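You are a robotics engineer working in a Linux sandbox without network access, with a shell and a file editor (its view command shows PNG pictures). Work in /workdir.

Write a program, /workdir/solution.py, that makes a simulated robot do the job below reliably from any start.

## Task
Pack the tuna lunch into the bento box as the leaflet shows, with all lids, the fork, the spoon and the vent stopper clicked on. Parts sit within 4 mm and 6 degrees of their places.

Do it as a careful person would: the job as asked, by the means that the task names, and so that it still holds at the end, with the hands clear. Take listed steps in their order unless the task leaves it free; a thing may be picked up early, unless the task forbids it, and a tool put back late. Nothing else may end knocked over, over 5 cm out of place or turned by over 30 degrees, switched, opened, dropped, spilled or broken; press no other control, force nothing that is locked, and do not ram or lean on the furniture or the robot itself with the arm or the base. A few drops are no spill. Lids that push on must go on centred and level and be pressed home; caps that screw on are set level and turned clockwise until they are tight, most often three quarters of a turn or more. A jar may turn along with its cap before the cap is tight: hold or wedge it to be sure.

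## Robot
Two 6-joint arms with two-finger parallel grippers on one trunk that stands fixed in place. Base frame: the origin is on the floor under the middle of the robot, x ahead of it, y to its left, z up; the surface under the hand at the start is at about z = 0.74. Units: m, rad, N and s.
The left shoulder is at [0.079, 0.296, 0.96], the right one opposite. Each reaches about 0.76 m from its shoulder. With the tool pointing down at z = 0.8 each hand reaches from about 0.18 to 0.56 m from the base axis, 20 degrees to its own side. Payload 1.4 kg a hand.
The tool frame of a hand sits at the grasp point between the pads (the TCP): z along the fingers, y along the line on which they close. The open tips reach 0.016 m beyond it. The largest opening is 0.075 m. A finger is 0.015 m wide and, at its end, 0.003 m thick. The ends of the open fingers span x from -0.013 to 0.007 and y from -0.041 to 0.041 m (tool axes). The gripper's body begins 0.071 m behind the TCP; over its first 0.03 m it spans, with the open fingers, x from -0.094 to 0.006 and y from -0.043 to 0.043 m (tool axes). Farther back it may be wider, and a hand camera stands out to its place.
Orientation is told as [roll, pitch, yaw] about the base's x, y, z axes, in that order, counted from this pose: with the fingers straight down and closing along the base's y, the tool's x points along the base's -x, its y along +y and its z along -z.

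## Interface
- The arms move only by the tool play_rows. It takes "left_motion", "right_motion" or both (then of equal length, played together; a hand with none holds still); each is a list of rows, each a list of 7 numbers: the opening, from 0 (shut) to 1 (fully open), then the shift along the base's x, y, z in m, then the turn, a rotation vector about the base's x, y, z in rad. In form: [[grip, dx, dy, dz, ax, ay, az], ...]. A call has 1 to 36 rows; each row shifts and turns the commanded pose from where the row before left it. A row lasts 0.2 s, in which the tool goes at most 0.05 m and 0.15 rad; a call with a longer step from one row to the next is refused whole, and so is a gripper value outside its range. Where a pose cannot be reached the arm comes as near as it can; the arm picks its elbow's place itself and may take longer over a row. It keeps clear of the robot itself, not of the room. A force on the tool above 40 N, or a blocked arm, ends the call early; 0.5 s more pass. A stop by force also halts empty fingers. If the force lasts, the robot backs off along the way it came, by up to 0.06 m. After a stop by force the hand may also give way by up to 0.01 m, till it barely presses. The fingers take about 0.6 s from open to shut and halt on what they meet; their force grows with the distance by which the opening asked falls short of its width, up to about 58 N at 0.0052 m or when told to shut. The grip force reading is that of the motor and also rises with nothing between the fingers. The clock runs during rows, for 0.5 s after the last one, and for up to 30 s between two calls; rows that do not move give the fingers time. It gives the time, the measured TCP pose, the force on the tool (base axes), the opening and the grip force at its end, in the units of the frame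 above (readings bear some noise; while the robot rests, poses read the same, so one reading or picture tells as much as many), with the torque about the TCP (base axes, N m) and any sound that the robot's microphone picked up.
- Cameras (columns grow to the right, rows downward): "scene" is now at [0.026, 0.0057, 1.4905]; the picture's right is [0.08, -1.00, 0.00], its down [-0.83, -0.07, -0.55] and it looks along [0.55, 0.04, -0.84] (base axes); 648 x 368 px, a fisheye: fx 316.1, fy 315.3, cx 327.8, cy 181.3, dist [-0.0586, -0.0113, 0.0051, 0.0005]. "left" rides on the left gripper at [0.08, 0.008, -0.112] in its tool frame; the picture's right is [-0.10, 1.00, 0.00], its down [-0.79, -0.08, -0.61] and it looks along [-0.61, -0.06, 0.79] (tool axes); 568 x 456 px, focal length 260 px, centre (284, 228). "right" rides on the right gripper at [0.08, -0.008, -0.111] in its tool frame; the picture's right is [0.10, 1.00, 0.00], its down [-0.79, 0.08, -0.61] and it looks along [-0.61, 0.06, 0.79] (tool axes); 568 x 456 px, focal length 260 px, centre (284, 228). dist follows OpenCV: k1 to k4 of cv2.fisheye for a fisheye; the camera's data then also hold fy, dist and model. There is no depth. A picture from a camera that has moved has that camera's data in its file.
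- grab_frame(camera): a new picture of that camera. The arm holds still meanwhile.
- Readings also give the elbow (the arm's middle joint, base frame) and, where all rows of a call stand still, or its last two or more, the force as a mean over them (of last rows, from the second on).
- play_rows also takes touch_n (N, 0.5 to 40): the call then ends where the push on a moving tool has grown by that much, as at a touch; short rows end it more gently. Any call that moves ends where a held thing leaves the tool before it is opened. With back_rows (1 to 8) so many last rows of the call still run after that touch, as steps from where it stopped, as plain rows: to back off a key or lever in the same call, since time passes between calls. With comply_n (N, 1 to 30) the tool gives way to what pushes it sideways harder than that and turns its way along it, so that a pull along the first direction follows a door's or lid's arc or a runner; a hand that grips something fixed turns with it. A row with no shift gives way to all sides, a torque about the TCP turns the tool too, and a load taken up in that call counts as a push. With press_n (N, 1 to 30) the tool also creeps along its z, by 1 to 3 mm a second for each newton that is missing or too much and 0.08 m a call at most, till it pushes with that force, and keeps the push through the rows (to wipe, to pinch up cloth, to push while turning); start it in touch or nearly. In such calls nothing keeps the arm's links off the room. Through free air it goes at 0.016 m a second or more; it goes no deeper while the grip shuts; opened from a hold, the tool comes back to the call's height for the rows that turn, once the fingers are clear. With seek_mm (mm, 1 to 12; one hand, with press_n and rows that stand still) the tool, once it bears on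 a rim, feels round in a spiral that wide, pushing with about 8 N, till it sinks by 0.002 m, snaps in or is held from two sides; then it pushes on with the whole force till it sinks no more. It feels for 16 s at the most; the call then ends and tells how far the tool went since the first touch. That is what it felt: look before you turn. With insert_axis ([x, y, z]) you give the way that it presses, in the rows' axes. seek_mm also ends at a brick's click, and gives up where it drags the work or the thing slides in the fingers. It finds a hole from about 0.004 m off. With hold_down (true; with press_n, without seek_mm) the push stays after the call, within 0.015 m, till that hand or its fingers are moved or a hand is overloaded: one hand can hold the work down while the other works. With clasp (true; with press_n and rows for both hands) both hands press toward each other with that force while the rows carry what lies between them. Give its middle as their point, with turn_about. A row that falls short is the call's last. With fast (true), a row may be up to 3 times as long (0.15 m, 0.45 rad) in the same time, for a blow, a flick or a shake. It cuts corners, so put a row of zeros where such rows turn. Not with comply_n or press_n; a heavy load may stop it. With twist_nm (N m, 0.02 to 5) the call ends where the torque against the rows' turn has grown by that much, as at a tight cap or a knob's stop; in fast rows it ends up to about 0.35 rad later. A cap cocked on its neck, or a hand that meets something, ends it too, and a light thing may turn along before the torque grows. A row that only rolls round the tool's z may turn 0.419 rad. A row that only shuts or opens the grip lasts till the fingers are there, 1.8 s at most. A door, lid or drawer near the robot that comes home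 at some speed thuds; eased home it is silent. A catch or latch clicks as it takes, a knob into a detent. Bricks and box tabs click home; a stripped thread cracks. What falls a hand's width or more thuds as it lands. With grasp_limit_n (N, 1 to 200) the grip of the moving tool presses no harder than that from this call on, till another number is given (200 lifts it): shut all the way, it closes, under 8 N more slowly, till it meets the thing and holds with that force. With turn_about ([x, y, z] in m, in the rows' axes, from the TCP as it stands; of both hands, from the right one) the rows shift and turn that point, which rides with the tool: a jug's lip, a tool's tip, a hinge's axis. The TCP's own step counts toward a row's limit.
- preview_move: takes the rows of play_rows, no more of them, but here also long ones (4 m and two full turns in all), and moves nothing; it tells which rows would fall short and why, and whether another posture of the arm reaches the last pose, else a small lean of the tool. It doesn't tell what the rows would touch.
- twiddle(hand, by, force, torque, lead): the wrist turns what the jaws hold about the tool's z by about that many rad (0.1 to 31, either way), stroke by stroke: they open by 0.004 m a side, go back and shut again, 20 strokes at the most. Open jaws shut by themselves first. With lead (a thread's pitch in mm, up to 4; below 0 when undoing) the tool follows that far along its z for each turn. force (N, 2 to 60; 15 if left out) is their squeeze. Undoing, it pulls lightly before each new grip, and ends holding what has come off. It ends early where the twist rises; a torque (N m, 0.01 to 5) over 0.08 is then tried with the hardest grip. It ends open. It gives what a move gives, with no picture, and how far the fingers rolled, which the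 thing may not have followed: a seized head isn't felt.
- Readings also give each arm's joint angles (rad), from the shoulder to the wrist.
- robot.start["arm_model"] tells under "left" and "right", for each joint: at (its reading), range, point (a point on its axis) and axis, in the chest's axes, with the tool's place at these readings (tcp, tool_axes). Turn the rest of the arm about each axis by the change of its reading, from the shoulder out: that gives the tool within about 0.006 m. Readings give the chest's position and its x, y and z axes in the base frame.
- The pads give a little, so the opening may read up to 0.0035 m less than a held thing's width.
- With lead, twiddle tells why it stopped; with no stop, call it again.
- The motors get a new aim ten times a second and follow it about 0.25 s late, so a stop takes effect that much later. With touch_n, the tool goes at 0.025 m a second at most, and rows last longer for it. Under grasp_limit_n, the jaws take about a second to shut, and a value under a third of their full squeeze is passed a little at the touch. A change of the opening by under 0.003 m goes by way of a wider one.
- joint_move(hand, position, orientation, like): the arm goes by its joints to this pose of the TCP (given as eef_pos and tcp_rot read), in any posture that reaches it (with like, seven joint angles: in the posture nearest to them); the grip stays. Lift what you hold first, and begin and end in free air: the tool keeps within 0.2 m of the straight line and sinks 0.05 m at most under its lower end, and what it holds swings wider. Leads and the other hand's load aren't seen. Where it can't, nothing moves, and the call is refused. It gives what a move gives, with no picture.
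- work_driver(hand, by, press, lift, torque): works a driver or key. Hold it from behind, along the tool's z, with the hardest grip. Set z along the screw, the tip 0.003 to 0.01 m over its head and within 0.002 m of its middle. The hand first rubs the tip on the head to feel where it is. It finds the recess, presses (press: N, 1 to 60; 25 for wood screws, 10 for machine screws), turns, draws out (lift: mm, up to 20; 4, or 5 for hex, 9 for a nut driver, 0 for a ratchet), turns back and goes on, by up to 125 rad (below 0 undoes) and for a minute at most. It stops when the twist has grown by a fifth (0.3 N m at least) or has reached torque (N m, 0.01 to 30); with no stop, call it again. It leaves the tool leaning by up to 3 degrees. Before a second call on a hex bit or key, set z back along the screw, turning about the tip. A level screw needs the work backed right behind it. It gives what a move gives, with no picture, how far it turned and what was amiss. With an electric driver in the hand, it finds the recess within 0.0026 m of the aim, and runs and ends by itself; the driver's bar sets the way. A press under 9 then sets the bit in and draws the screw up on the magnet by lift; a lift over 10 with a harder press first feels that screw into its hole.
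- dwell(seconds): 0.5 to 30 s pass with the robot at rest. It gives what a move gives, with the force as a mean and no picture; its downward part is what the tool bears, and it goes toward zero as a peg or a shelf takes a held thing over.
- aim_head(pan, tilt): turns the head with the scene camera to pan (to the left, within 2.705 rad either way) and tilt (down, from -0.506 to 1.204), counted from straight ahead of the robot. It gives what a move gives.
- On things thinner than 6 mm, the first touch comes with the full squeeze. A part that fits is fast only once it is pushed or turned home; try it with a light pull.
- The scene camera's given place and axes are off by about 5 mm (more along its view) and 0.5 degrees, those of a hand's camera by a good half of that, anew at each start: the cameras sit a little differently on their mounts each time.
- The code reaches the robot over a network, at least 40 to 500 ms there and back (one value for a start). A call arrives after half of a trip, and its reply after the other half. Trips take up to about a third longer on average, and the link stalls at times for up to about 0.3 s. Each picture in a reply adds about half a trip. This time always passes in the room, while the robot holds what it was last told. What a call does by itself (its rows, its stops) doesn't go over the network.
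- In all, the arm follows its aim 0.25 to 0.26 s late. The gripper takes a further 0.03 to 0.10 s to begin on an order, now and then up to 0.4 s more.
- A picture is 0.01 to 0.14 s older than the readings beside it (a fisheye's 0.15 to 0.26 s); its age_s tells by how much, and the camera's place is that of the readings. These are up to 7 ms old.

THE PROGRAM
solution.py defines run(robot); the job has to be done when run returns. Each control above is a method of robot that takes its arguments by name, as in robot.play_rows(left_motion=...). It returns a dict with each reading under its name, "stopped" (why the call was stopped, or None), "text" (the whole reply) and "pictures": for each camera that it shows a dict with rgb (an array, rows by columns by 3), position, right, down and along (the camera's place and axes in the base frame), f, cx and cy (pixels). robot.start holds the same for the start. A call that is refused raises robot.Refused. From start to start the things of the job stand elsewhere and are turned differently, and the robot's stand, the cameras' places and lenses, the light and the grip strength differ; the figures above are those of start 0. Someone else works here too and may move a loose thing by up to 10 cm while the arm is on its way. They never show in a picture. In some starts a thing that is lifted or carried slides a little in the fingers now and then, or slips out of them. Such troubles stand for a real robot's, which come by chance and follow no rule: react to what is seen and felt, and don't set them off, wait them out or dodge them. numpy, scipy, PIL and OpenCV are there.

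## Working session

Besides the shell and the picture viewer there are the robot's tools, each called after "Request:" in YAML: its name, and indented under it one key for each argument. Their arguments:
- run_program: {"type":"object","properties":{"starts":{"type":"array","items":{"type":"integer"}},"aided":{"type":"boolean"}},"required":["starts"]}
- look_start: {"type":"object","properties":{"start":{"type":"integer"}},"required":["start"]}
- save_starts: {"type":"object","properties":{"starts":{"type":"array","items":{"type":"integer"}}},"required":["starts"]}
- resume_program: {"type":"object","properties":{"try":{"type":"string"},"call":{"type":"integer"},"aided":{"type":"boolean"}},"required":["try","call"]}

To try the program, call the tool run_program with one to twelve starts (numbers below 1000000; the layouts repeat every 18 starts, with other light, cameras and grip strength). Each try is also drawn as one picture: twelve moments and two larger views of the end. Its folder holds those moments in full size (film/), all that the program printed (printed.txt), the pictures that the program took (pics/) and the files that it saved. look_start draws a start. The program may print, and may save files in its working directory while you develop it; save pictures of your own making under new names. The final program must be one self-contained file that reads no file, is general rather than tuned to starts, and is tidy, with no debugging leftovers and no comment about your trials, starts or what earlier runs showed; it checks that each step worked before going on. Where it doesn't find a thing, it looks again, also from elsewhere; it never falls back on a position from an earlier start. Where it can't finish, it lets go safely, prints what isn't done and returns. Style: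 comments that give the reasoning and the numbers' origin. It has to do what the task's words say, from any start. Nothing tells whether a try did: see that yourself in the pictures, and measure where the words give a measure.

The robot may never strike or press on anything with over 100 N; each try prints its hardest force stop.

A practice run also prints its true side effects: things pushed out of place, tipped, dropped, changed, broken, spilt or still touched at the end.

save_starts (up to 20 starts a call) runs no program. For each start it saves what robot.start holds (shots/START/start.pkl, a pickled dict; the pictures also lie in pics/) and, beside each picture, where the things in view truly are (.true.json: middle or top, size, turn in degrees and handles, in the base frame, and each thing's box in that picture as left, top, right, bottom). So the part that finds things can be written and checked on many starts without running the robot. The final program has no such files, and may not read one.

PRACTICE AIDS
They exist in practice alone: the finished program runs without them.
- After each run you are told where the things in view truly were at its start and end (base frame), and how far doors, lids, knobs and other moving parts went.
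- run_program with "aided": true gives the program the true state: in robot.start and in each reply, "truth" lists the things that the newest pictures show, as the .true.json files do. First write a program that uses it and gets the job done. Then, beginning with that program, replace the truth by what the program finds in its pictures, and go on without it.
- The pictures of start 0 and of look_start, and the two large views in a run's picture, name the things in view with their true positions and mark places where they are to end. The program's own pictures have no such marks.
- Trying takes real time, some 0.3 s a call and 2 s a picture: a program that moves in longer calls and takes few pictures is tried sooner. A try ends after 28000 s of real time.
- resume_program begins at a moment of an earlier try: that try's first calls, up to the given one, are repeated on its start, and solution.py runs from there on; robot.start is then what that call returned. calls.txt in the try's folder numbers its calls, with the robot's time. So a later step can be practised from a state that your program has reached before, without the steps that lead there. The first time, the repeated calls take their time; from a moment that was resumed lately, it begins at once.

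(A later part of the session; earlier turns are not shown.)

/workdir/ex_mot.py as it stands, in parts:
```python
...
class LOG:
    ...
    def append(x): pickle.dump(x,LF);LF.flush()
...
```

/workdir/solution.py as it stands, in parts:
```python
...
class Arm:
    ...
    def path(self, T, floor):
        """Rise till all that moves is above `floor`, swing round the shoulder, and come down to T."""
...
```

```bash
cd /workdir; cmp solution.py runs/026_start136/solution.py && echo same; export OMP_NUM_THREADS=1; timeout 60 python - <<'EOF'
import glob,os,cv2,numpy as np
t=[]
for s in (127,128,129,132,133,134,135,136):
    fs=sorted(glob.glob(f'runs/026_start{s}/pics/*.png'), key=lambda f:int(os.path.basename(f).split('_')[0]))
    for f in fs[::-1]:
        if 'scene' in f: continue
        im=cv2.imread(f); h=cv2.cvtColor(im,cv2.COLOR_BGR2HSV)
        teal=((h[...,0]>75)&(h[...,0]<105)&(h[...,1]>90)&(h[...,2]>25)).sum()
        red=(((h[...,0]<5)|(h[...,0]>175))&(h[...,1]>130)&(h[...,2]>70)).sum()
        pur=((h[...,0]>135)&(h[...,0]<165)&(h[...,1]>80)).sum()
        if teal>9000 and red>900 and pur>300: break
    im=cv2.resize(im[:340],(360,216),interpolation=cv2.INTER_AREA); cv2.putText(im,str(s),(5,22),0,0.8,(0,255,255),2); t.append(im)
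rows=[np.hstack(t[:4]),np.hstack(t[4:])]
for s in (130,131):
    fs=sorted(glob.glob(f'runs/026_start{s}/film/*.png')); r=[]
    for f in [fs[i] for i in ((2,4,6,11) if s==131 else (7,8,9,11))]:
        im=cv2.resize(cv2.imread(f),(648,368))[40:290,100:517]; im=cv2.resize(im,(360,216)); cv2.putText(im,f'{s} {os.path.basename(f)[3:-4]}',(5,22),0,0.7,(0,255,255),2); r.append(im)
    rows.append(np.hstack(r))
cv2.imwrite('/tmp/a.png',np.vstack(rows))
EOF
```

```text
same
```

View /tmp/a.png

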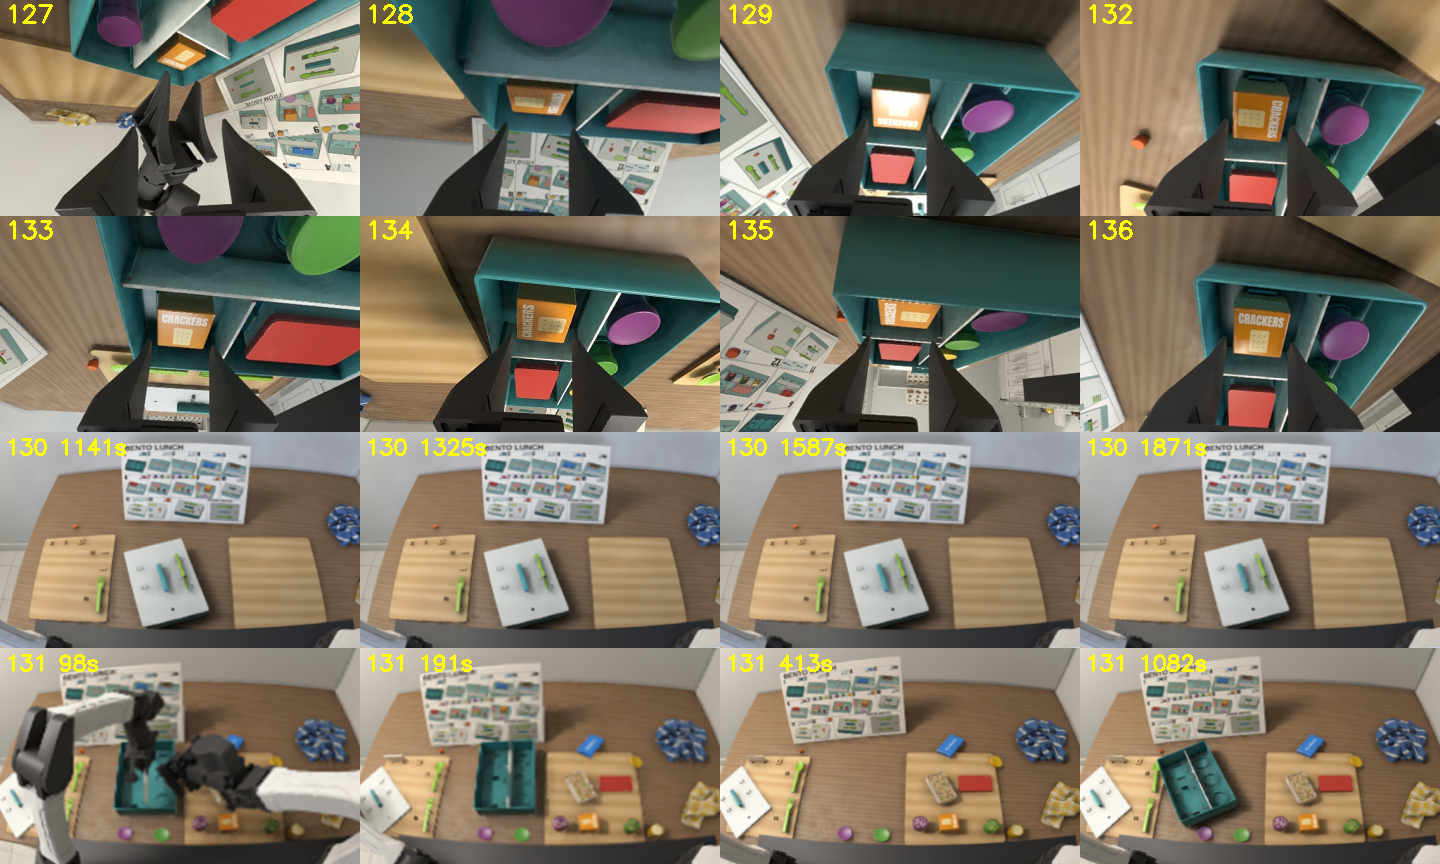

